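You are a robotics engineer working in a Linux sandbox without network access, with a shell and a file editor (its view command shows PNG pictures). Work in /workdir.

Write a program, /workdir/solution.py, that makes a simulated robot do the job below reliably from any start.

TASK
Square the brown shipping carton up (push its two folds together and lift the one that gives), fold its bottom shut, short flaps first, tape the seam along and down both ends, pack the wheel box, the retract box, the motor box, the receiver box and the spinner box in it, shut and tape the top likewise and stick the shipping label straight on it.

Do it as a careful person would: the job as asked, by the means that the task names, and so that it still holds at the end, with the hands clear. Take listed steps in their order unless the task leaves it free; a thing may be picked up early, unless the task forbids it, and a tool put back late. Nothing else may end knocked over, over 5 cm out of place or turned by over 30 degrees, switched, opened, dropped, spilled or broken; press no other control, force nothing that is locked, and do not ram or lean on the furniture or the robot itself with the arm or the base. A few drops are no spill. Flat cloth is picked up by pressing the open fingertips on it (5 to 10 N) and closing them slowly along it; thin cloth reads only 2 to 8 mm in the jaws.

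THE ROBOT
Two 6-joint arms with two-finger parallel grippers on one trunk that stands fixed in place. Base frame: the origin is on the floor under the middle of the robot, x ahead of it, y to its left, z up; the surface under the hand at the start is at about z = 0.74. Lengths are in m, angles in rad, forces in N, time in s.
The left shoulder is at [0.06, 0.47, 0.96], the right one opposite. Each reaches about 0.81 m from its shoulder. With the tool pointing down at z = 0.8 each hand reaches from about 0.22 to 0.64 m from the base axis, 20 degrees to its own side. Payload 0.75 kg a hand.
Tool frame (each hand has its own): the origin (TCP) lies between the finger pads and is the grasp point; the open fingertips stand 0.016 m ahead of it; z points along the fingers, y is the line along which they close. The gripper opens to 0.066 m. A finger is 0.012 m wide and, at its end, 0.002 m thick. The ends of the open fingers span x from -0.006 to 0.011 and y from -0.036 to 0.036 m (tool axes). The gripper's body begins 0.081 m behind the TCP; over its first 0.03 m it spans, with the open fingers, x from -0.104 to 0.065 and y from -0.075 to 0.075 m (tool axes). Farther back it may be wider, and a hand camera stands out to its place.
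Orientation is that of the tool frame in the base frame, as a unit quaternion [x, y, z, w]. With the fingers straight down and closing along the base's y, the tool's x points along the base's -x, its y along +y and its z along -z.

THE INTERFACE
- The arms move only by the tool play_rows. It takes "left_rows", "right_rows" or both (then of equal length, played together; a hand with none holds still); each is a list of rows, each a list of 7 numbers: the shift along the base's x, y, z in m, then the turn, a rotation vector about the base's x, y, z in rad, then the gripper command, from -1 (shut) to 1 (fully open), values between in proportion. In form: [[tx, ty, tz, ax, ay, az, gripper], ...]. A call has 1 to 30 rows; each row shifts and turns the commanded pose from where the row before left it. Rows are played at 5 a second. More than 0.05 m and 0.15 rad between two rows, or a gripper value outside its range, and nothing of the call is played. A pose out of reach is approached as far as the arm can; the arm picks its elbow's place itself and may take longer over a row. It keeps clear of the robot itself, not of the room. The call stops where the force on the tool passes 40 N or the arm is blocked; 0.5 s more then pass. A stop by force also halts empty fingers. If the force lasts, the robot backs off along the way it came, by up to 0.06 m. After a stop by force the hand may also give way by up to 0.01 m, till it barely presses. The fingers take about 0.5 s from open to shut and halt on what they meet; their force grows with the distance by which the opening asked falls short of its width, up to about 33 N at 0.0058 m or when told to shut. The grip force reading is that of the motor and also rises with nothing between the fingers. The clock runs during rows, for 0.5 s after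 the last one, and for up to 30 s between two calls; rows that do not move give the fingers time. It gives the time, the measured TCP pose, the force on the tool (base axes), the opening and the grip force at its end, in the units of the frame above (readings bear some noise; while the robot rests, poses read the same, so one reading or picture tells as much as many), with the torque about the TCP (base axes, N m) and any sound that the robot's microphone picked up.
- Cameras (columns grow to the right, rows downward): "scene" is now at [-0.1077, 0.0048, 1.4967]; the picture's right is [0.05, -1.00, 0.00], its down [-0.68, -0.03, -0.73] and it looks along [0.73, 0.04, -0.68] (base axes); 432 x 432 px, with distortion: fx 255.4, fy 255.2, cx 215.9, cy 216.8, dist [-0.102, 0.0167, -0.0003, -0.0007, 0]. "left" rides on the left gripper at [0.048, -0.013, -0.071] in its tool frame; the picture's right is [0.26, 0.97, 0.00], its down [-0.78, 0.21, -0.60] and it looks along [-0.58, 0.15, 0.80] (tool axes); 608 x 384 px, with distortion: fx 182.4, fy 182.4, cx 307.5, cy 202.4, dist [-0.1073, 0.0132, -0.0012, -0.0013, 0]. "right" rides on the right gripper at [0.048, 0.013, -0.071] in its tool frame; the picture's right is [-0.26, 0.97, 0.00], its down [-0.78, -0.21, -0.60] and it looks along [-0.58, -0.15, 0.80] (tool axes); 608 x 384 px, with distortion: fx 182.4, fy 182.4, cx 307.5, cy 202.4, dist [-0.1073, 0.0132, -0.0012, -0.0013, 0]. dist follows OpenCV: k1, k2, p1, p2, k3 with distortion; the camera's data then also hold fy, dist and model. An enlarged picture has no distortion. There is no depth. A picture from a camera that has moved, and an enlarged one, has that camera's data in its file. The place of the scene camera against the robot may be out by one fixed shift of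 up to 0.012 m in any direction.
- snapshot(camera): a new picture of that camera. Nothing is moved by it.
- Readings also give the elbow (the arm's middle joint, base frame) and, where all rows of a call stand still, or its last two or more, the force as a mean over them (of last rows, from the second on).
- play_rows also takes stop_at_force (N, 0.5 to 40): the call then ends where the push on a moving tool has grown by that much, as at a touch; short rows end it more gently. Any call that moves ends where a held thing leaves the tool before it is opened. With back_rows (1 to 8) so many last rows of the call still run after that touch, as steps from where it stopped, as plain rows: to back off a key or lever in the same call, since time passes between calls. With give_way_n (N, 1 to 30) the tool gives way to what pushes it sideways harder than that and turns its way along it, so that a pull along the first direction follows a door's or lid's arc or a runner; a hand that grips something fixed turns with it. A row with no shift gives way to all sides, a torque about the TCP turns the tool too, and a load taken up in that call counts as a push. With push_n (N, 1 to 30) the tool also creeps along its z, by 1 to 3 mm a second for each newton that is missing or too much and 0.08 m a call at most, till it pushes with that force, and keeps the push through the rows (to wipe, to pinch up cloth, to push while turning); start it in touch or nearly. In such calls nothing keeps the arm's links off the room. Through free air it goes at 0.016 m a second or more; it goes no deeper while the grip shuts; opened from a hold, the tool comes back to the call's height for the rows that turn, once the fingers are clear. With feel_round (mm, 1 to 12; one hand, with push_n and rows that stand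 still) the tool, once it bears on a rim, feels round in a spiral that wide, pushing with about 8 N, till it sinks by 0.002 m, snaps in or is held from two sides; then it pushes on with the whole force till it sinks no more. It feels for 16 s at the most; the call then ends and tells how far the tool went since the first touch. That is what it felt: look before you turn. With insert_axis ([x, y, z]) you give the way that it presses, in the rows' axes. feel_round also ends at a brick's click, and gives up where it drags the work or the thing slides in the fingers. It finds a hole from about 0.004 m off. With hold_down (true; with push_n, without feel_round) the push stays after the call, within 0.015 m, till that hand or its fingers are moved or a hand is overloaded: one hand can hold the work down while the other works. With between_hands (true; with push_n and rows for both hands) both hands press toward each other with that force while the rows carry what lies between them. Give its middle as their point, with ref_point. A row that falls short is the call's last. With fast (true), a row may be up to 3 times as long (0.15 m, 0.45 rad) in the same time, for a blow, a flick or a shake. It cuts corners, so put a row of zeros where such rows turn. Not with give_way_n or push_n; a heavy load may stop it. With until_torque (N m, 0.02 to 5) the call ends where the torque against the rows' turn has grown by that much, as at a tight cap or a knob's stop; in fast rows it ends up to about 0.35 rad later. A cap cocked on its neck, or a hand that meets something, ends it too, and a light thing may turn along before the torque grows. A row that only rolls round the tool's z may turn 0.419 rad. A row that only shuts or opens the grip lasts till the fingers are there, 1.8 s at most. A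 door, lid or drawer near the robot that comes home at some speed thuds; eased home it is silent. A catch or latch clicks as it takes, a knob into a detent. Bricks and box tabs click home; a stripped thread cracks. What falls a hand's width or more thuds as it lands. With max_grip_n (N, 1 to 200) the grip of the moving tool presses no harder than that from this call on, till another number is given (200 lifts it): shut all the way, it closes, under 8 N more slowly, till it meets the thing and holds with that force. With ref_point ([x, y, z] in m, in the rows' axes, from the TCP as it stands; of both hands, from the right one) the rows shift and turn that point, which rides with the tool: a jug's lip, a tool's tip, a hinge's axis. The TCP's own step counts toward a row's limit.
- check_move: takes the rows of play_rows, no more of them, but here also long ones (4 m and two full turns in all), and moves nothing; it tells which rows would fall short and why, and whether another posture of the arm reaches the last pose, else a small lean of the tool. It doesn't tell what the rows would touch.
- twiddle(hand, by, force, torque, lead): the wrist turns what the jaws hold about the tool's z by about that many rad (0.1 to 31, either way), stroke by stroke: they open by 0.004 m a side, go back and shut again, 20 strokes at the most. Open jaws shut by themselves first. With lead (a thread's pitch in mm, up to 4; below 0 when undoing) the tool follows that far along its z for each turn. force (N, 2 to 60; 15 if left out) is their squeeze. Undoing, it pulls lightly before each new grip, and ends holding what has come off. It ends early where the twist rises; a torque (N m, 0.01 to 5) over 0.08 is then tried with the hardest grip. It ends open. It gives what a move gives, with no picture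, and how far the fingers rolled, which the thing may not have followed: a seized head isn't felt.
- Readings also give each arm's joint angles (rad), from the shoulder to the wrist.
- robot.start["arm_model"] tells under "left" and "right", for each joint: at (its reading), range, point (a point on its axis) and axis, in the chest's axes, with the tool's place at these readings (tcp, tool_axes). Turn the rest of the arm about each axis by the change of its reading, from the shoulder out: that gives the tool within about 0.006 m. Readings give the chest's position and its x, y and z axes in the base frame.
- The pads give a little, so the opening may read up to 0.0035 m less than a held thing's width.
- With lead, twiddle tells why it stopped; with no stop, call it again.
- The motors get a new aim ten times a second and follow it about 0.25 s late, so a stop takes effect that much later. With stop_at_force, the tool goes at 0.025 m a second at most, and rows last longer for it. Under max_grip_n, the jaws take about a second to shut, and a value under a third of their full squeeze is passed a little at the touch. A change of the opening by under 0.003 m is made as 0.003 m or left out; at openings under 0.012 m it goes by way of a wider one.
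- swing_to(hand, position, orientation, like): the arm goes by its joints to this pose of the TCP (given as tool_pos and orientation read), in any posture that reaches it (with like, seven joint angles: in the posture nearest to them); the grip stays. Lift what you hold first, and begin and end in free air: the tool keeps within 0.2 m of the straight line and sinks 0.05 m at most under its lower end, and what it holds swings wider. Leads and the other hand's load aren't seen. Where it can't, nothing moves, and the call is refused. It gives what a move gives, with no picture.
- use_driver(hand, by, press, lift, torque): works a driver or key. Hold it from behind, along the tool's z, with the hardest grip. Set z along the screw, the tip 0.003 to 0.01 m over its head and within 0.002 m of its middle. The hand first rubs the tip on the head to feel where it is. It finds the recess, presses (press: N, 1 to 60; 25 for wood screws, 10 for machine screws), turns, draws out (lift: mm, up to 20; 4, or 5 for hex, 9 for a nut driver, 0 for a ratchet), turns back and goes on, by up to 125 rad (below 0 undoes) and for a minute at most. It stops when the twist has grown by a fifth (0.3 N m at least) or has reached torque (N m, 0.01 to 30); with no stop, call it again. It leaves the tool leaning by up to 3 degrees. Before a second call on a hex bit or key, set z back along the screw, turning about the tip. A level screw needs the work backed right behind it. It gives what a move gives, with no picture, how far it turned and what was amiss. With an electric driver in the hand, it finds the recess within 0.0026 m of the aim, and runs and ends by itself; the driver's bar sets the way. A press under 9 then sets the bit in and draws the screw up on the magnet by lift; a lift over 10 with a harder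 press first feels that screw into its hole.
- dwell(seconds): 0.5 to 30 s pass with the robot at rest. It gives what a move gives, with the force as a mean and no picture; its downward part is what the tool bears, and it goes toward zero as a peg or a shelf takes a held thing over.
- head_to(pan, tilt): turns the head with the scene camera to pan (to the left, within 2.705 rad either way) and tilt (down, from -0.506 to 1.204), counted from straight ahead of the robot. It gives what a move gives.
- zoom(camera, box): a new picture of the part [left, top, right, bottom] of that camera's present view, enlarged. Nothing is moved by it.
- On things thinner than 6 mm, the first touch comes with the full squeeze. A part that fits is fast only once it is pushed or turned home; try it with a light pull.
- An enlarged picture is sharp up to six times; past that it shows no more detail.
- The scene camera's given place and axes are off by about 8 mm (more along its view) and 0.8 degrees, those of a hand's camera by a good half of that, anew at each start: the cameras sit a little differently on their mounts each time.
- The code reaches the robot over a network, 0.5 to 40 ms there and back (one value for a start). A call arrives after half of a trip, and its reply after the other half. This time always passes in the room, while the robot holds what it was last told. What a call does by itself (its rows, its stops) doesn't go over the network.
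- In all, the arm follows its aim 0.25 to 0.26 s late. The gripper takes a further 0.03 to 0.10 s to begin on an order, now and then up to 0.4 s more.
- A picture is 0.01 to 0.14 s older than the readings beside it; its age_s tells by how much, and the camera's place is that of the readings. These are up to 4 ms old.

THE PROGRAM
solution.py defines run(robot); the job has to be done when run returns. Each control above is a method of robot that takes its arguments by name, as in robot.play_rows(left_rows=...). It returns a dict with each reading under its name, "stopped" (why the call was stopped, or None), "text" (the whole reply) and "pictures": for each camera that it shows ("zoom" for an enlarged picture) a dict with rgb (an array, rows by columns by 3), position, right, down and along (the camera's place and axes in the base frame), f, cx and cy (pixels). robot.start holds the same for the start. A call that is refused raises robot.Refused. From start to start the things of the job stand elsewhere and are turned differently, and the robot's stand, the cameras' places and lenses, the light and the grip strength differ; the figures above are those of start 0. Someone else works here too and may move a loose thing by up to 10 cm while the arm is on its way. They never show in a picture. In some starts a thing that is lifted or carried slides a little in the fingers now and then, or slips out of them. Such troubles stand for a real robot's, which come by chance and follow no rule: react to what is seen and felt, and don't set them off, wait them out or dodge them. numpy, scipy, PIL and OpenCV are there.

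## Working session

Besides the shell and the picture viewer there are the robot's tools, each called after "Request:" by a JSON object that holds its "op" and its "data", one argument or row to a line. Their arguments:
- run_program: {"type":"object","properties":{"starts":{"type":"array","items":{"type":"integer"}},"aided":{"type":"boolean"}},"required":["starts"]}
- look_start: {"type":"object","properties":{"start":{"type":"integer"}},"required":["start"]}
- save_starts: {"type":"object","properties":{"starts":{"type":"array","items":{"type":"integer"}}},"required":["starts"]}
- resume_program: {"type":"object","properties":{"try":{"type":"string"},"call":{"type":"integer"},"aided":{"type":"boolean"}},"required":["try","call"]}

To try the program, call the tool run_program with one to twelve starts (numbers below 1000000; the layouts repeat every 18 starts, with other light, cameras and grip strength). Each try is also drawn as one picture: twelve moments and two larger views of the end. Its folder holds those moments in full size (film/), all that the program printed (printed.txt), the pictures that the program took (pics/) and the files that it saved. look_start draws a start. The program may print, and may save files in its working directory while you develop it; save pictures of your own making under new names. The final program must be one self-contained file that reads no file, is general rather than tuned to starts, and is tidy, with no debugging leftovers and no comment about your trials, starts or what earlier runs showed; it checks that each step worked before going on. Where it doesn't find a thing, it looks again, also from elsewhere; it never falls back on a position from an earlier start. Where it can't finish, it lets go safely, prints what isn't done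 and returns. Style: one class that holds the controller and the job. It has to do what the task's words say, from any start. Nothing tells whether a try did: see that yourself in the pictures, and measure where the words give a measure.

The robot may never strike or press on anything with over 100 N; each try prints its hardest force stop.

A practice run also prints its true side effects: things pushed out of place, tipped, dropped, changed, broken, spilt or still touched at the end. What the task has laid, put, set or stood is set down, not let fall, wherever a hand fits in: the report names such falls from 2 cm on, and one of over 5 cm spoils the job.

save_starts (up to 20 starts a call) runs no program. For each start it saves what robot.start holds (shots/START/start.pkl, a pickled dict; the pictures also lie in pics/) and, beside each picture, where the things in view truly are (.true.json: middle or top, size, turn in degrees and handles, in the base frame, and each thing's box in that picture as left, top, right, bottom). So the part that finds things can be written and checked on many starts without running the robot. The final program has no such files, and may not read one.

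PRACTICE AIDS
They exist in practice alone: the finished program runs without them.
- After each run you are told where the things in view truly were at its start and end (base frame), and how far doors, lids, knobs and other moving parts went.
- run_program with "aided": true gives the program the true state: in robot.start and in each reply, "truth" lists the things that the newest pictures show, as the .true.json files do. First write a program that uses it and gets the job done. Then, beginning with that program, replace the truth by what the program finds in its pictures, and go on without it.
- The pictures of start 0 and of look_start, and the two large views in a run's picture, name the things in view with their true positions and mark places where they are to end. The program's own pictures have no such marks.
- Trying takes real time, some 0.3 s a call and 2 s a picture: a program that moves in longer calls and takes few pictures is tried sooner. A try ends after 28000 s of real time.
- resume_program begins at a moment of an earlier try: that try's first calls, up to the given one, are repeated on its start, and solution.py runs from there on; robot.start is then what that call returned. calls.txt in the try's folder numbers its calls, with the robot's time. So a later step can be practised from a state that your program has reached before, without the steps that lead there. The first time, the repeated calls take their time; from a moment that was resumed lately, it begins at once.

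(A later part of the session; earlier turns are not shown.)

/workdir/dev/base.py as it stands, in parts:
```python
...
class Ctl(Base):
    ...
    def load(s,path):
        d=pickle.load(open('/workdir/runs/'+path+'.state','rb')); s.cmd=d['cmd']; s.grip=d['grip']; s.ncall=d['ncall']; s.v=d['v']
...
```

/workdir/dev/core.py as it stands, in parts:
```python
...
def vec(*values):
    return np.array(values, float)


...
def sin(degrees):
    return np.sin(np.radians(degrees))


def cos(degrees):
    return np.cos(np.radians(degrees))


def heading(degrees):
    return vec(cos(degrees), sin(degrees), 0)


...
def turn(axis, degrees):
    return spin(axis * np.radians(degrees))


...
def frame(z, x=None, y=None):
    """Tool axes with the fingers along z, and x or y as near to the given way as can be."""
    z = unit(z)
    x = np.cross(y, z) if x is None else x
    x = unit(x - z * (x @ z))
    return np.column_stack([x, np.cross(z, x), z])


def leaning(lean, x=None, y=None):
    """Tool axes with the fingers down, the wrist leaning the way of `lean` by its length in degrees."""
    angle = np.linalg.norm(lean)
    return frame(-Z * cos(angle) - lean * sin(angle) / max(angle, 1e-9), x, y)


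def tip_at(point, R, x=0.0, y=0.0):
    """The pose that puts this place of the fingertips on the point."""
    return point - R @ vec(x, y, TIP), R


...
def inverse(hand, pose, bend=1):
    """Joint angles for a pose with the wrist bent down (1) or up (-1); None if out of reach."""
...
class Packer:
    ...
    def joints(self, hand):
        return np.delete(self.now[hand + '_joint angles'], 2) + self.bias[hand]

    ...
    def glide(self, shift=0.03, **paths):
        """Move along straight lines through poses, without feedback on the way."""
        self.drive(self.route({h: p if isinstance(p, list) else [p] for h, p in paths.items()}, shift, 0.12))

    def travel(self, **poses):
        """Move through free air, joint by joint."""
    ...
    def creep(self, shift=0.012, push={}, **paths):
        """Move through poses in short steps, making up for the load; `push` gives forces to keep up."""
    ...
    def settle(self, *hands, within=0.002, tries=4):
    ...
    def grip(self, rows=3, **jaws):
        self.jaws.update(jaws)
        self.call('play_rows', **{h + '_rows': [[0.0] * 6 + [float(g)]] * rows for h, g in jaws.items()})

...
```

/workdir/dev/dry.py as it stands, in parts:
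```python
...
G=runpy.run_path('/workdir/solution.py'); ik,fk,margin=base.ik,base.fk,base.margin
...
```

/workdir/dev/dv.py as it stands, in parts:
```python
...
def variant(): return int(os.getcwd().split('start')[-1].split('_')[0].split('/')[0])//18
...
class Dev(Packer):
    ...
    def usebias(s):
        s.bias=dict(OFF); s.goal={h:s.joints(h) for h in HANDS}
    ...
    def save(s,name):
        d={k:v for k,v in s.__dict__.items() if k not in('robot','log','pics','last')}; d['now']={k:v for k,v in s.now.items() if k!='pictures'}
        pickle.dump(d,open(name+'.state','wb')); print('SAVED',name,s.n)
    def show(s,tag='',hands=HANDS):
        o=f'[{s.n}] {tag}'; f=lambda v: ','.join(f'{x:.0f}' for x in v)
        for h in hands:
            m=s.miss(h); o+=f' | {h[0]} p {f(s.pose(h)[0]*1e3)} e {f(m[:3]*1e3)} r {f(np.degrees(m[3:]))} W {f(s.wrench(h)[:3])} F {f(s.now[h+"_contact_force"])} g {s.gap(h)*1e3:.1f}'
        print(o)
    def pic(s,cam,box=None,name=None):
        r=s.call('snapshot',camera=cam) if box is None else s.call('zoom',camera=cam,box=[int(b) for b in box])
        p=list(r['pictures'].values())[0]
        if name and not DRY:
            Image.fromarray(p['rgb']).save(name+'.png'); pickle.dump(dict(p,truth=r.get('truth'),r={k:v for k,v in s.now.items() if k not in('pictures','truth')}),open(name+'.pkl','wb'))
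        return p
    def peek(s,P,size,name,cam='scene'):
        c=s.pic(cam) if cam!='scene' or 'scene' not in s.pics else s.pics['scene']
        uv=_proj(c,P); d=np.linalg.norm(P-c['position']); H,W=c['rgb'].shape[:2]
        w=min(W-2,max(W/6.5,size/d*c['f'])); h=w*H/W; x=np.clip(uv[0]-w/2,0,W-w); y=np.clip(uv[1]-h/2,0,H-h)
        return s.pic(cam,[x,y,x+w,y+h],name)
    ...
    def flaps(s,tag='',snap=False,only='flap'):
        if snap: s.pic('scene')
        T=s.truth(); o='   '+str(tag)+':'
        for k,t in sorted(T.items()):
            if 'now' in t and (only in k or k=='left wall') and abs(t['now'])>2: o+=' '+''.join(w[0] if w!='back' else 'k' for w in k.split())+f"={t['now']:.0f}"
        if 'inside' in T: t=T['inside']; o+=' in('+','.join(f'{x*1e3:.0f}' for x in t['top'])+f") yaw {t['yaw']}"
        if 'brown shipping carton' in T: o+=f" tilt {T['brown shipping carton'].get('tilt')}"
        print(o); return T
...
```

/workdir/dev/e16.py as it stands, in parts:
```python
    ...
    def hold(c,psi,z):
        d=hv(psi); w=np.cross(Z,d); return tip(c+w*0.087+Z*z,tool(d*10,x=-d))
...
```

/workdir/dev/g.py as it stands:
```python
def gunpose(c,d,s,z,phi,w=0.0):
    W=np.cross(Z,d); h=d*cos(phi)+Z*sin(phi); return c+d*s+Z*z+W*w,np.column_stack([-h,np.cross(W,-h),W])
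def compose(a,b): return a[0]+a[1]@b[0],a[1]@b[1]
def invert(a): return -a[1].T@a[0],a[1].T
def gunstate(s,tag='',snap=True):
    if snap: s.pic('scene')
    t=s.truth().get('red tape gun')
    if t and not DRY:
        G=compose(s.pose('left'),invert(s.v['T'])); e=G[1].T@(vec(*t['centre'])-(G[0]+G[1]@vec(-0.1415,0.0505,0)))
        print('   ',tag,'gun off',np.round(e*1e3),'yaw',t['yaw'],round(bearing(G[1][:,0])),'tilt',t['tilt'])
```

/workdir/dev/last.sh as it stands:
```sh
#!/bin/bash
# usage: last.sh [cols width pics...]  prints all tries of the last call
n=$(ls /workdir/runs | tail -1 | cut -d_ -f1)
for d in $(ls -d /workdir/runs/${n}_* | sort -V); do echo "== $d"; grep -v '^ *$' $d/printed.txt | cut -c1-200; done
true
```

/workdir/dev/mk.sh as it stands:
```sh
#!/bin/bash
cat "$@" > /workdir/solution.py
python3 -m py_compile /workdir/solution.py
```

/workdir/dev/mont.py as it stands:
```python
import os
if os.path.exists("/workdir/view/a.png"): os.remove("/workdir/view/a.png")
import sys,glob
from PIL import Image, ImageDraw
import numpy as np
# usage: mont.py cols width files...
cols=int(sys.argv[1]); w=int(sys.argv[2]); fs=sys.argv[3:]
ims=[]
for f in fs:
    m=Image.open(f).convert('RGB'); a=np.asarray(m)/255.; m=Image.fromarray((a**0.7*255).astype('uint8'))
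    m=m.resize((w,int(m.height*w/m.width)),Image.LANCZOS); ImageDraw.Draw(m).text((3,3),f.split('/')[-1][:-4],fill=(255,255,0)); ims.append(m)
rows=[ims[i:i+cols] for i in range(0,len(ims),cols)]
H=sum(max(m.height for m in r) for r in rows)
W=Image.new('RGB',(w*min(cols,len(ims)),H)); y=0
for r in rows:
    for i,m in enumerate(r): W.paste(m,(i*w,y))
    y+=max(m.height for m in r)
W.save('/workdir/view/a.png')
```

Request:
{"op": "resume_program", "data": {
  "try": "030_start5",
  "call": 217,
  "aided": true
}}

```text
start 5: the program ran to its end; ended at 304 s after 26 calls; force stops 0; side effects: spares carton back bottom is still touched; spares carton front bottom is still touched; tape gun is still touched; picture: runs/033_start5/film.png
truly, at the start (base frame, m): wheel box middle [0.549, -0.226, 0.755], turned 5.0 degrees; brown shipping carton inside top [0.39, 0.105, 0.828], turned -90.0 degrees; retract box middle [0.455, -0.412, 0.756], turned -5.0 degrees; motor box middle [0.296, -0.28, 0.76], turned 18.0 degrees; receiver box middle [0.636, -0.187, 0.752], turned 76.0 degrees; spinner box middle [0.356, -0.363, 0.761], turned -173.0 degrees; shipping label middle [0.52, 0.465, 0.815], turned -90.0 degrees; brown shipping carton left wall middle [0.435, 0.14, 0.749], turned to 2.0 degrees (shut 90.0, open 0.0); brown shipping carton left bottom flap middle [0.345, 0.14, 0.749], turned to 0.0 degrees (shut 90.0, open 0.0); brown shipping carton front bottom flap middle [0.341, 0.105, 0.742], turned to 0.0 degrees (shut 90.0, open 0.0); brown shipping carton left top flap middle [0.525, 0.14, 0.749], turned to 0.0 degrees (shut 90.0, open 0.0); red tape gun middle [0.454, 0.33, 0.769], turned 0.0 degrees; brown shipping carton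 back bottom flap middle [0.341, -0.065, 0.752], turned to 0.0 degrees (shut 90.0, open 0.0); brown shipping carton back wall middle [0.435, -0.065, 0.752], turned to 178.0 degrees (shut 90.0, open 0.0); brown shipping carton back top flap middle [0.529, -0.065, 0.752], turned to 0.0 degrees (shut 90.0, open 0.0); label feeder middle [0.546, 0.465, 0.777], turned -90.0 degrees
truly, at the end (base frame, m): brown shipping carton middle [0.352, 0.114, 0.876], turned -149.0 degrees; wheel box middle [0.549, -0.226, 0.755], turned 5.0 degrees; brown shipping carton inside top [0.397, 0.04, 0.921], turned -149.0 degrees; retract box middle [0.455, -0.412, 0.756], turned -5.0 degrees; motor box middle [0.296, -0.28, 0.76], turned 18.0 degrees; receiver box middle [0.636, -0.187, 0.752], turned 76.0 degrees; spinner box middle [0.356, -0.363, 0.761], turned -173.0 degrees; shipping label middle [0.52, 0.465, 0.815], turned -90.0 degrees; brown shipping carton front bottom flap middle [0.374, 0.077, 0.927], turned to 90.3 degrees (shut 90.0, open 0.0); brown shipping carton back bottom flap middle [0.414, -0.001, 0.927], turned to 90.3 degrees (shut 90.0, open 0.0); red tape gun middle [0.148, -0.102, 0.936], turned 47.0 degrees; brown shipping carton back wall middle [0.437, -0.038, 0.876], turned to 92.3 degrees (shut 90.0, open 0.0); brown shipping carton right bottom flap middle [0.328, -0.004, 0.923], turned to 90.5 degrees (shut 90.0, open 0.0); brown shipping carton right wall middle [0.29, -0.026, 0.876], turned to 87.7 degrees (shut 90.0, open 0.0); brown shipping carton front top flap middle [0.352, 0.114, 0.783], turned to -0.2 degrees (shut 90.0, open 0.0); brown shipping carton right top flap middle [0.291, -0.025, 0.786], turned to 1.4 degrees (shut 90.0, open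 0.0)
truly, parts that move: brown shipping carton left wall turns from 90 (shut) to 0 (open) degrees: 2 at the start, 2 to 2 on the way, 2 at the end; brown shipping carton left bottom flap turns from 90 (shut) to 0 (open) degrees: 0 at the start, 0 to 0 on the way, 0 at the end; brown shipping carton front bottom flap turns from 90 (shut) to 0 (open) degrees: 0 at the start, 0 to 90.3 on the way, 90.3 at the end; brown shipping carton left top flap turns from 90 (shut) to 0 (open) degrees: 0 at the start, 0 to 0 on the way, 0 at the end; brown shipping carton back bottom flap turns from 90 (shut) to 0 (open) degrees: 0 at the start, 0 to 90.3 on the way, 90.3 at the end; brown shipping carton back wall turns from 90 (shut) to 0 (open) degrees: 178 at the start, 91.9 to 178 on the way, 92.3 at the end; brown shipping carton back top flap turns from 90 (shut) to 0 (open) degrees: 0 at the start, 0 to 0 on the way, 0 at the end; brown shipping carton right bottom flap turns from 90 (shut) to 0 (open) degrees: 90.5 at the start, 90.5 to 90.5 on the way, 90.5 at the end
```

```bash
cd /workdir; dev/last.sh
```

```text
== /workdir/runs/033_start5
phi 115 2
[223] -0.130 w-16 | l p 179,-103,1046 e -9,-2,4 r -1,0,-0 W -1,3,10 F -2,-18,-2 g 21.8
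     gun off [ 4. -3. -1.] yaw 26.0 33 tilt 93
   : kbf=90 fbf=90 rbf=90 in(389,41,921) yaw -146.0 tilt 90
[224] -0.115 w-29 | l p 184,-96,1047 e -16,-4,5 r -2,1,-0 W -1,3,11 F -4,-17,-2 g 22.0
     gun off [ 4. -1. -0.] yaw 24.0 31 tilt 93
   : kbf=90 fbf=90 rbf=90 in(389,41,921) yaw -146.0 tilt 90
[225] -0.100 w-32 | l p 194,-89,1046 e -19,-5,4 r -2,1,-0 W -1,3,11 F -3,-16,-2 g 22.9
     gun off [ 3.  3. -1.] yaw 20.0 31 tilt 94
   : kbf=90 fbf=90 rbf=90 in(389,41,921) yaw -146.0 tilt 90
[226] -0.085 w-45 | l p 199,-85,1047 e -26,-9,5 r -3,2,-1 W -1,3,11 F -5,-17,-3 g 23.2
     gun off [ 3.  4. -0.] yaw 18.0 30 tilt 94
   : kbf=90 fbf=90 rbf=90 in(389,41,921) yaw -146.0 tilt 90
[227] -0.070 w-62 | l p 202,-81,1049 e -36,-13,7 r -4,2,-1 W -1,3,11 F -6,-18,-3 g 23.4
     gun off [ 3.  5. -1.] yaw 15.0 28 tilt 95
   : kbf=90 fbf=90 rbf=90 in(389,41,921) yaw -146.0 tilt 90
[228] -0.055 w-77 | l p 205,-76,1049 e -45,-17,7 r -5,3,-2 W -1,3,11 F -7,-18,-3 g 23.8
     gun off [ 2.  5. -0.] yaw 12.0 26 tilt 95
   : kbf=90 fbf=90 rbf=90 in(389,41,921) yaw -146.0 tilt 90
[229] -0.040 w-67 | l p 224,-66,1048 e -39,-15,6 r -5,3,0 W -1,4,12 F -6,-17,-3 g 27.5
     gun off [ 0. 13.  3.] yaw 43.0 28 tilt 91
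   : kbf=90 fbf=90 rbf=90 in(389,41,921) yaw -146.0 tilt 90
[230] -0.025 w-76 | l p 231,-60,1049 e -44,-18,7 r -6,4,0 W -2,4,12 F -7,-17,-3 g 28.6
     gun off [-0. 15.  4.] yaw 49.0 27 tilt 90
   : kbf=90 fbf=90 rbf=90 in(390,41,921) yaw -146.0 tilt 90
phi 130 0
[235] -0.130 w-14 | l p 146,-127,1001 e -8,-3,-5 r -0,0,-0 W -0,0,9 F -4,-20,-4 g 22.0
     gun off [9. 1. 3.] yaw 30.0 34 tilt 93
   : kbf=90 fbf=90 rbf=90 in(390,42,921) yaw -146.0 tilt 90
[236] -0.115 w-35 | l p 146,-121,1002 e -21,-6,-4 r -1,1,-1 W -0,0,9 F -6,-19,-3 g 22.1
     gun off [8. 0. 4.] yaw 29.0 32 tilt 93
   : kbf=90 fbf=90 rbf=90 in(390,42,921) yaw -146.0 tilt 90
[237] -0.100 w-43 | l p 154,-114,1000 e -26,-7,-6 r -1,1,-1 W -0,0,9 F -6,-20,-3 g 23.0
     gun off [9. 5. 3.] yaw 28.0 32 tilt 93
   : kbf=90 fbf=90 rbf=90 in(390,42,921) yaw -146.0 tilt 90
[238] -0.085 w-61 | l p 156,-108,1002 e -36,-9,-4 r -3,2,-2 W -0,-0,9 F -6,-19,-4 g 23.2
     gun off [9. 5. 4.] yaw 26.0 31 tilt 94
   : kbf=90 fbf=90 rbf=90 in(390,41,921) yaw -146.0 tilt 90
[239] -0.070 w-75 | l p 159,-102,1002 e -45,-12,-4 r -4,2,-2 W -0,-0,9 F -8,-20,-4 g 23.6
     gun off [8. 6. 5.] yaw 25.0 29 tilt 95
   : kbf=90 fbf=90 rbf=90 in(390,42,921) yaw -146.0 tilt 90
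[240] -0.055 w-63 | l p 179,-93,1002 e -37,-11,-4 r -4,3,-1 W -0,-0,9 F -8,-18,-3 g 27.5
     gun off [ 4. 16.  8.] yaw 38.0 30 tilt 95
   : kbf=90 fbf=90 rbf=90 in(390,42,921) yaw -146.0 tilt 90
[241] -0.040 w-79 | l p 183,-89,1003 e -46,-15,-3 r -5,3,-2 W -0,-0,9 F -9,-18,-4 g 28.3
     gun off [ 4. 18.  8.] yaw 38.0 29 tilt 94
   : kbf=90 fbf=90 rbf=90 in(391,41,921) yaw -146.0 tilt 90
[242] -0.025 w-79 | l p 195,-81,1003 e -46,-16,-3 r -5,3,-1 W -0,-0,9 F -8,-18,-4 g 30.4
     gun off [ 3. 21.  9.] yaw 42.0 29 tilt 93
   : kbf=90 fbf=90 rbf=90 in(397,39,921) yaw -148.0 tilt 90
```

```bash
cd /workdir; ls runs/033_start5/film runs/031_start5 runs/026* runs/027*; ls view
```

```text
runs/026_start5:
calls.txt
film
film.png
g0.pkl
g0.png
g1.pkl
g1.png
g2.pkl
g2.png
gun.state
log2.pkl
pics
printed.txt
solution.py
up.state

runs/027_start5:
calls.txt
film
film.png
g30.pkl
g30.png
g45.pkl
g45.png
gl.pkl
gl.png
gun30.state
gun45.state
log2.pkl
pics
printed.txt
solution.py
up.state

runs/031_start5:
above.state
calls.txt
film
film.png
log2.pkl
pics
printed.txt
r0.pkl
r0.png
r1.pkl
r1.png
solution.py
t0.pkl
t0.png
t1.pkl
t1.png

runs/033_start5/film:
00_282s.png
01_282s.png
02_282s.png
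03_282s.png
04_282s.png
05_282s.png
06_282s.png
07_298s.png
08_298s.png
09_298s.png
10_304s.png
11_304s.png
a.png
starts0.png
starts1.png
```

View /workdir/runs/033_start5/film.png

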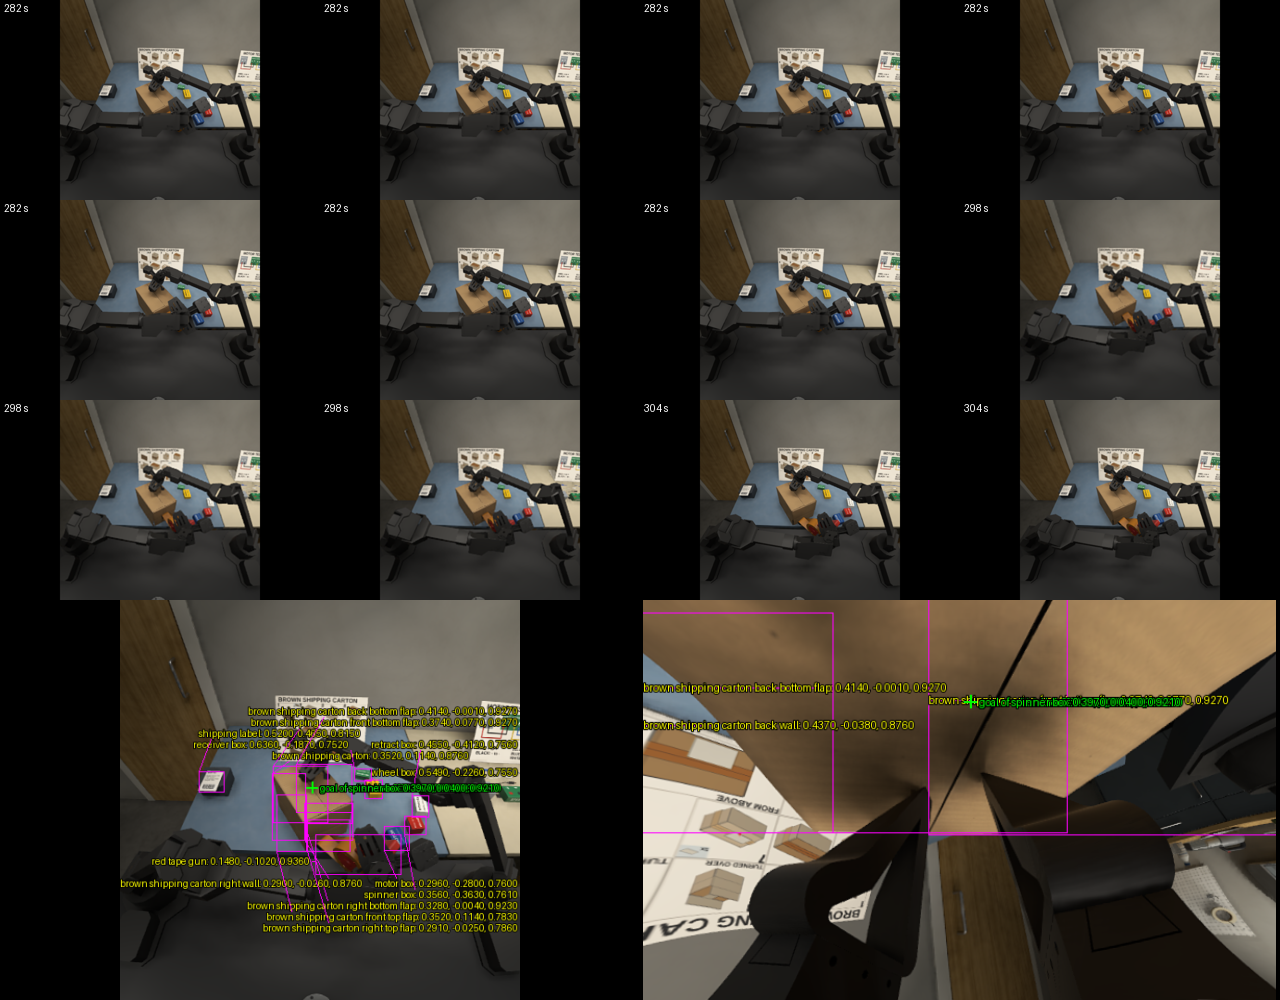

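```bash
cd /workdir; python3 dev/mont.py 3 480 runs/026_start5/g0.png runs/026_start5/g1.png runs/026_start5/g2.png runs/031_start5/r0.png runs/031_start5/t0.png runs/031_start5/t1.png
```

```text
(no output)
```

View /workdir/view/a.png

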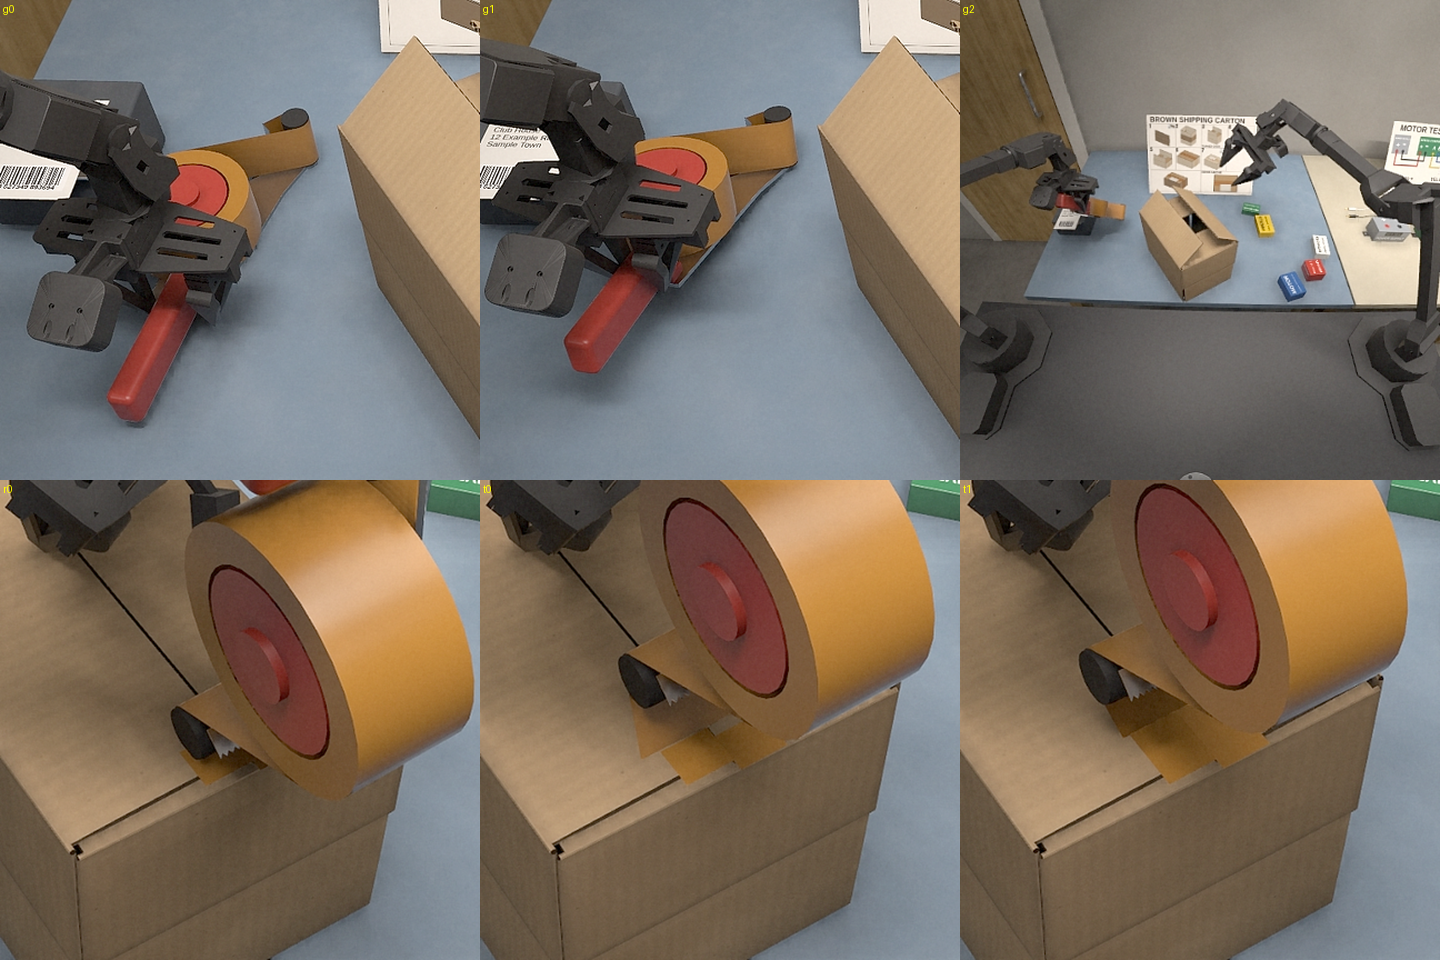

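```bash
cd /workdir; python3 -c "
from PIL import Image
ims=[Image.open(f'runs/031_start5/{n}.png').crop((90,130,310,310)).resize((660,540),Image.LANCZOS) for n in ('r0','t0','r1','t1')]
o=Image.new('RGB',(1320,1080))
for i,m in enumerate(ims): o.paste(m,(i%2*660,i//2*540))
o.save('view/a.png')"
```

```text
(no output)
```

View /workdir/view/a.png

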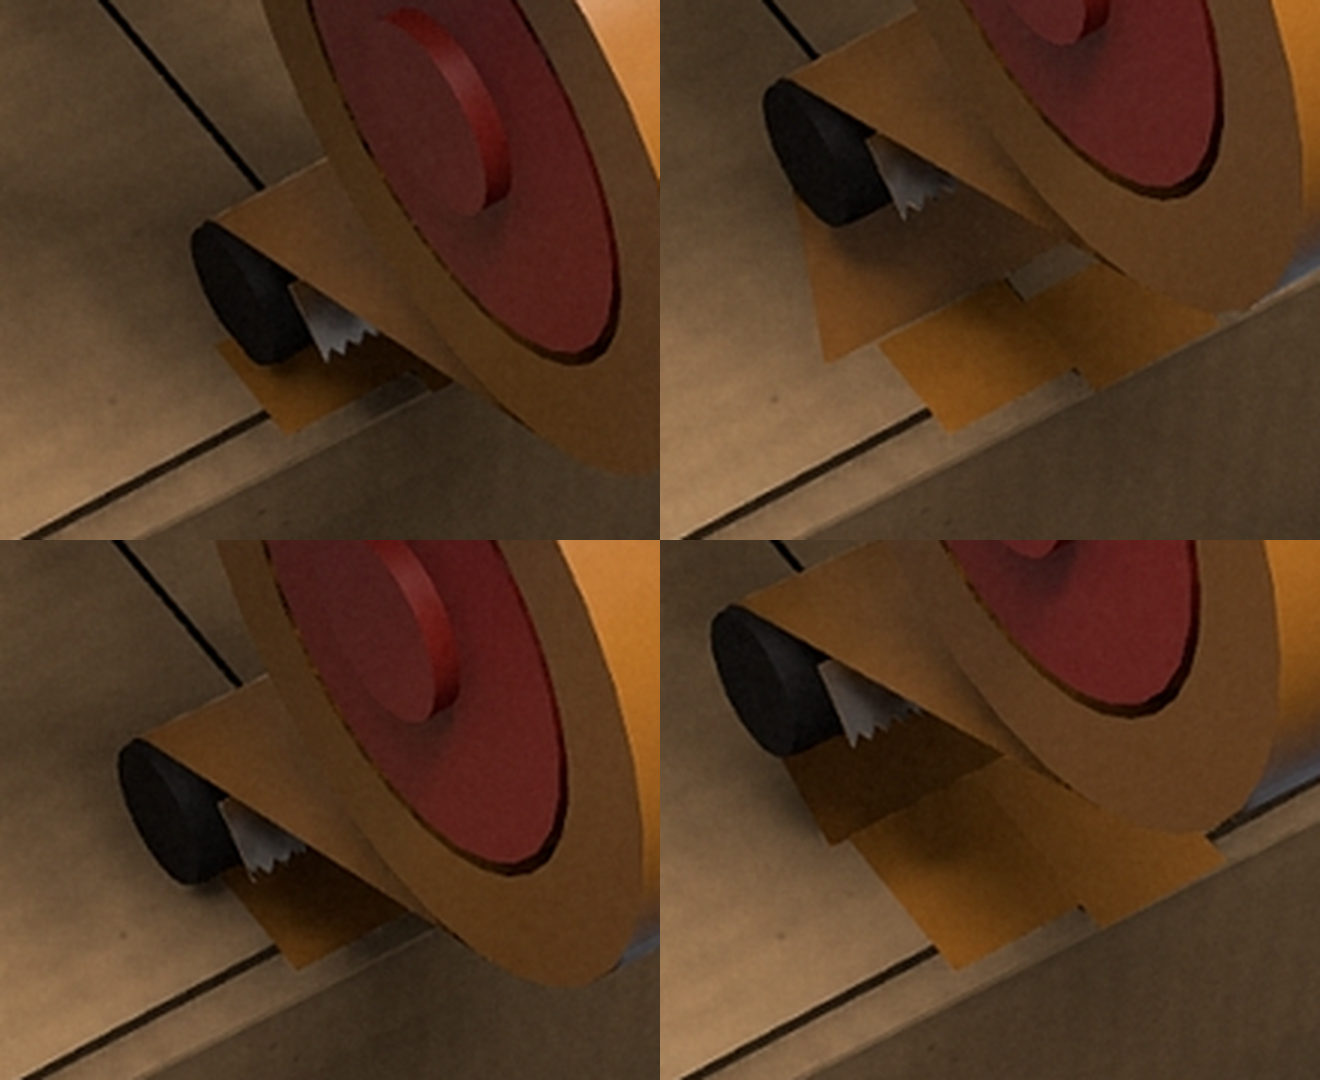

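```bash
cd /workdir; cat > dev/f7.py <<'EOF'
def main(robot,S):
    s=Dev(robot,'030_start5/pre_tape'); S.append(s); c,d=vec(0.389,0.041,0),s.v['d']; s.v['c']=c; W=np.cross(Z,d); top=0.9307; T=s.v['T']; s.pic('scene')
    gp=lambda *a,**k: compose(gunpose(c,d,*a,**k),T)
    def waist():
        q=inverse('left',s.aim['left']); return round((q[0]+s.bias['left'][0]-s.joints('left')[0])*1e3)
    for phi in (135,155):
        s.glide(left=gp(-0.16,top-0.04,phi)); s.settle('left'); print('phi',phi,waist()); s.peek(c-d*0.13+Z*0.9,0.22,f'a{phi}')
        for x in (-0.12,-0.09):
            s.glide(0.015,left=gp(x,top-0.04,phi)); s.show(f'{x:.3f} w{waist()}',['left']); gunstate(s); s.flaps()
        s.peek(c-d*0.13+Z*0.9,0.22,f'b{phi}'); s.pic('left',None,f'l{phi}')
        s.glide(0.01,left=gp(x,top-0.02,phi)); s.show(f'up w{waist()}',['left'])
        if 'heard: rip' in s.last['text']: s.save('stuck'); s.peek(c-d*0.13+Z*0.9,0.22,'t1'); return
        s.glide(left=gp(-0.16,top-0.02,phi))
EOF
dev/mk.sh dev/core.py dev/dv.py dev/g.py dev/f7.py; python3 dev/dry.py 030_start5/pre_tape | tail -12 | cut -c1-200
```

```text
    ~~~~~~~^^^^^^^^^^^^^^^^^^^^^^^^^^^^^
  File "/workdir/solution.py", line 218, in glide
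    self.drive(self.route({h: p if isinstance(p, list) else [p] for h, p in paths.items()}, shift, 0.12))
               ~~~~~~~~~~^^^^^^^^^^^^^^^^^^^^^^^^^^^^^^^^^^^^^^^^^^^^^^^^^^^^^^^^^^^^^^^^^^^^^^^^^^^^^^^
  File "/workdir/solution.py", line 212, in route
    out[h] += [self.solve(h, between(here[h], there[h], (k + 1) / count)) for k in range(count)]
               ~~~~~~~~~~^^^^^^^^^^^^^^^^^^^^^^^^^^^^^^^^^^^^^^^^^^^^^^^^
  File "/workdir/solution.py", line 176, in solve
    raise Trouble(f'the {hand} hand cannot reach {pose[0].round(3)}')
<run_path>.Trouble: the left hand cannot reach [ 0.12  -0.147  1.012]

dry ok 218
```

```bash
cd /workdir; cat dev/f3.py; cat dev/dry.py; python3 -c "
import pickle,numpy as np
np.set_printoptions(precision=4,suppress=True)
d=pickle.load(open('runs/030_start5/pre_tape.state','rb')); print(d['v'])
import json; t=json.load(open('shots/5/pics/000_scene.true.json')); 
for x in t: print(x)
" | cut -c1-260
```

```text
def main(robot,S):
    s=Dev(robot,'025_start5/long'); S.append(s)
    c=vec(0.391,0.046,0); d=heading(34); W=np.cross(Z,d); s.v=dict(c=c,d=d)
    t=dict(centre=[0.449,0.342,0.769],yaw=-9); s.jaws['right']=1
    s.glide(left=shifted(s.target('left'),W*0.08+Z*0.02),right=shifted(s.target('right'),-W*0.05))
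    for pitch,zt in ((30,-0.018),(45,-0.016)):
        Rg=turn(Z,t['yaw']); G=(vec(*t['centre'])+Rg@vec(0.1415,-0.0505,0),Rg); s.v['G']=G
        R=Rg@frame(vec(sin(pitch),0,-cos(pitch)),x=X); p,R=tip_at(G[0]+Rg@vec(-0.19,0.0335,zt),R); s.v['pick']=p,R
        s.jaws['left']=0.6
        s.travel(left=(p+Z*0.1,R)); s.settle('left'); s.glide(left=(p+Z*0.045,R)); s.settle('left'); s.glide(0.015,left=(p,R)); s.settle('left'); s.show('at',['left'])
        s.grip(5,left=-1); s.show('shut',['left']); print(s.now['left_grip_force']); s.pic('scene'); s.thing('red tape gun'); s.save('gun%d'%pitch)
        s.glide(0.015,left=(p+Z*0.08,R)); s.settle('left'); s.show('up',['left']); s.pic('scene'); s.thing('red tape gun'); s.call('dwell',seconds=10); s.peek(G[0]-Rg[:,0]*0.13+Z*0.08,0.4,'g%d'%pitch); s.pic('scene'); s.thing('red tape gun')
        if pitch==45: break
        s.relax('left'); s.glide(0.01,left=(p,R)); s.settle('left'); s.grip(4,left=0.6); s.relax('left'); s.glide(left=(p+Z*0.1,R)); s.pic('scene'); t=s.thing('red tape gun') or t
    s.pic('left',name='gl'); s.save('up')
# kinematic dry run of solution.py: ideal tracking, static truth
import sys,runpy,pickle,numpy as np,os
sys.path.insert(0,'/workdir/dev'); import base
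from scipy.spatial.transform import Rotation as Rot
from scipy.spatial import cKDTree
os.makedirs('/tmp/dry_start5',exist_ok=True); os.chdir('/tmp/dry_start5')
G=runpy.run_path('/workdir/solution.py'); ik,fk,margin=base.ik,base.fk,base.margin
class Mock:
    Refused=RuntimeError
    def __init__(m,path):
        st=pickle.load(open('/workdir/shots/5/start.pkl','rb')); m.pics=st['pictures']; m.r={k:v for k,v in st.items()}; d={}
        if path: d=pickle.load(open('/workdir/runs/'+path+'.state','rb')); m.r.update(d.get('r',d.get('now')))
        m.start=dict(m.r); m.n=d.get('n',0); m.worst=(9,0)
        m.aim=d.get('aim') or {h:(np.array(m.r[h+'_tool_pos']),Rot.from_quat(m.r[h+'_orientation']).as_matrix()) for h in('left','right')}
    def rep(m,**k): m.n+=1; return dict(m.r,text='',stopped=None,**k)
    def put(m,h,p,R,near=None):
        m.aim[h]=p,R
        q=np.delete(m.r[h+'_joint angles'],2) if near is None else near; c=ik(h,p,R)
        if not c: P('DRY unreachable',m.n,h,p); return
        q2=min(c,key=lambda x:np.abs(x-q).sum())
        if margin(q2)<0.03 or (near is None and np.abs(q2-q).max()>0.7): P('DRY',m.n,h,'q',q.round(2),q2.round(2))
        m.r[h+'_joint angles']=list(np.insert(q2,2,0)); m.r[h+'_tool_pos']=list(p); m.r[h+'_orientation']=list(Rot.from_matrix(R).as_quat())
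    def check(m):
        Q={h:base.armpts(h,np.delete(m.r[h+'_joint angles'],2)+base.Ctl.OFF[h],m.r[h+'_finger_gap']) for h in('left','right')}
        d=cKDTree(Q['left']).query(Q['right'])[0].min()
        if d<0.025 and (m.worst[0]>d+0.005 or m.worst[1]<m.n-3): P('DRY near',m.n,round(d,3)); m.worst=(d,m.n)
    def play_rows(m,**k):
        for i in range(30):
            for h,r in [(h,k[h+'_rows'][i]) for h in('left','right') if len(k.get(h+'_rows',[]))>i]:
                if np.linalg.norm(r[:3])>0.05 or np.linalg.norm(r[3:6])>0.15: P('DRY long row',m.n,h,np.round(r,3))
                m.put(h,m.aim[h][0]+r[:3],Rot.from_rotvec(r[3:6]).as_matrix()@m.aim[h][1])
                m.r[h+'_finger_gap']=max(0.004,(r[6]+1)*0.033)
                m.check()
        return m.rep()
    def swing_to(m,hand,position,orientation,like): m.put(hand,np.array(position),Rot.from_quat(orientation).as_matrix(),np.delete(like,2)); return m.rep()
    def snapshot(m,camera): return dict(m.rep(),pictures={camera:m.pics[camera]})
    def zoom(m,camera,box): return dict(m.rep(),pictures={'zoom':m.pics[camera]})
    def __getattr__(m,n): return lambda **k:m.rep()
import builtins; P=builtins.print
builtins.print=lambda *a,**k: P(*a,**k) if a and str(a[0]).startswith('DRY') else None
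m=Mock(sys.argv[1] if len(sys.argv)>1 else None); G['main'].__globals__['learn_off']=True
G['Packer'].learn_load=lambda s,h:None
G['run'](m); P('dry ok',m.n)
{'c': array([0.391, 0.046, 0.   ]), 'd': array([0.829 , 0.5592, 0.    ]), 'G': (array([0.5809, 0.271 , 0.769 ]), array([[ 0.9877,  0.1564,  0.    ],
       [-0.1564,  0.9877,  0.    ],
       [ 0.    ,  0.    ,  1.    ]])), 'pick': (array([0.3873, 0.3356, 0.7643]), array([[ 0.6984, -0.1564,  0.6984],
       [-0.1106, -0.9877, -0.1106],
       [ 0.7071,  0.    , -0.7071]])), 'T': (array([-0.2043,  0.0329, -0.0054]), array([[ 0.6154,  0.0097,  0.7882],
       [ 0.0073, -1.    ,  0.0066],
       [ 0.7882,  0.0016, -0.6154]]))}
time_s
things
```

```bash
cd /workdir; cat > dev/f8.py <<'EOF'
def main(robot,S):
    s=Dev(robot); S.append(s); s.usebias(); V=variant()
    T=s.v['T']=pickle.load(open('/workdir/runs/030_start5/pre_tape.state','rb'))['v']['T']
    c=vec(0.42,0.0,0); d=heading(35); W=np.cross(Z,d); top=0.753
    Rg=turn(Z,0); G=(vec(0.454,0.33,0.769)+Rg@vec(0.1415,-0.0505,0),Rg)
    R=Rg@frame(vec(sin(45),0,-cos(45)),x=X); p,R=tip_at(G[0]+Rg@vec(-0.19,0.0335,-0.016),R); s.jaws.update(left=0.6,right=-1)
    l=heading(-100); hold=lambda z: tip_at(vec(0.44,-0.16,z),leaning(l*35,x=l))
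    s.travel(left=(p+Z*0.1,R),right=hold(0.8)); s.settle('left','right'); s.glide(left=(p+Z*0.045,R)); s.settle('left'); s.glide(0.015,left=(p,R)); s.settle('left'); s.grip(5,left=-1)
    s.creep(0.015,right=hold(top)); s.creep(push={'right':-Z*10},right=[hold(top)]*2)
    s.glide(0.015,left=(p+Z*0.15,R)); s.settle('left')
    gp=lambda *a,**k: compose(gunpose(c,d,*a,**k),T)
    def waist():
        q=inverse('left',s.aim['left']); return round((q[0]+s.bias['left'][0]-s.joints('left')[0])*1e3)
    def st(tag): s.show(f'{tag} w{waist()}',['left']); return 'heard' in s.last['text']
    zr=top+0.012; s.travel(left=gp(-0.06,zr+0.1,50)); s.settle('left'); s.save('lab')
    x=-0.06
    for phi in [(20,35,50,65,80),(30,45,60,75),(60,),(88,)][V]:
        s.glide(left=gp(x,zr+0.025,phi)); s.settle('left'); gunstate(s,phi); hit=False
        for dz in ((0.004,-0.004,-0.012) if V<2 else np.arange(0.01,-0.016,-0.003)):
            s.glide(0.01,left=gp(x,zr+dz,phi)); hit=st(f'{phi} {dz:.3f}')
            if hit: break
        if not hit: s.glide(0.01,left=gp(x+0.02,zr+dz,phi)); hit=st('roll')
        if hit: break
        s.glide(left=gp(x,zr+0.025,phi))
    dz-=0.004
    for x in (-0.03,0,0.03,0.06): s.glide(0.01,left=gp(x,zr+dz,phi)); st(f'run {x}')
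    s.peek(c+Z*top,0.25,'a'); s.save('laid')
    if V%2==0:
        for phi in (100,110,120,130,140):
            s.glide(left=gp(x,zr+dz,phi)); st(f'tilt {phi}')
        s.peek(c+Z*top,0.25,'b'); s.glide(0.01,left=gp(x,zr+0.04,130)); st('lift')
    else:
        s.glide(left=gp(x,zr+dz,90)); s.glide(0.01,left=gp(x+0.04,zr+0.02,90)); st('span')
        for phi in (105,120,135,150):
            s.glide(left=gp(x+0.04,zr+0.02+max(0,phi-125)*0.001,phi)); st(f'tilt {phi}')
            if phi==120: s.peek(c+Z*top,0.25,'b')
    s.glide(left=gp(x+0.04,zr+0.08,90)); st('off'); s.peek(c+Z*top,0.3,'c'); gunstate(s)
EOF
dev/mk.sh dev/core.py dev/dv.py dev/g.py dev/f8.py; python3 dev/dry.py | tail -12 | cut -c1-200
```

```text
dry ok 102
```

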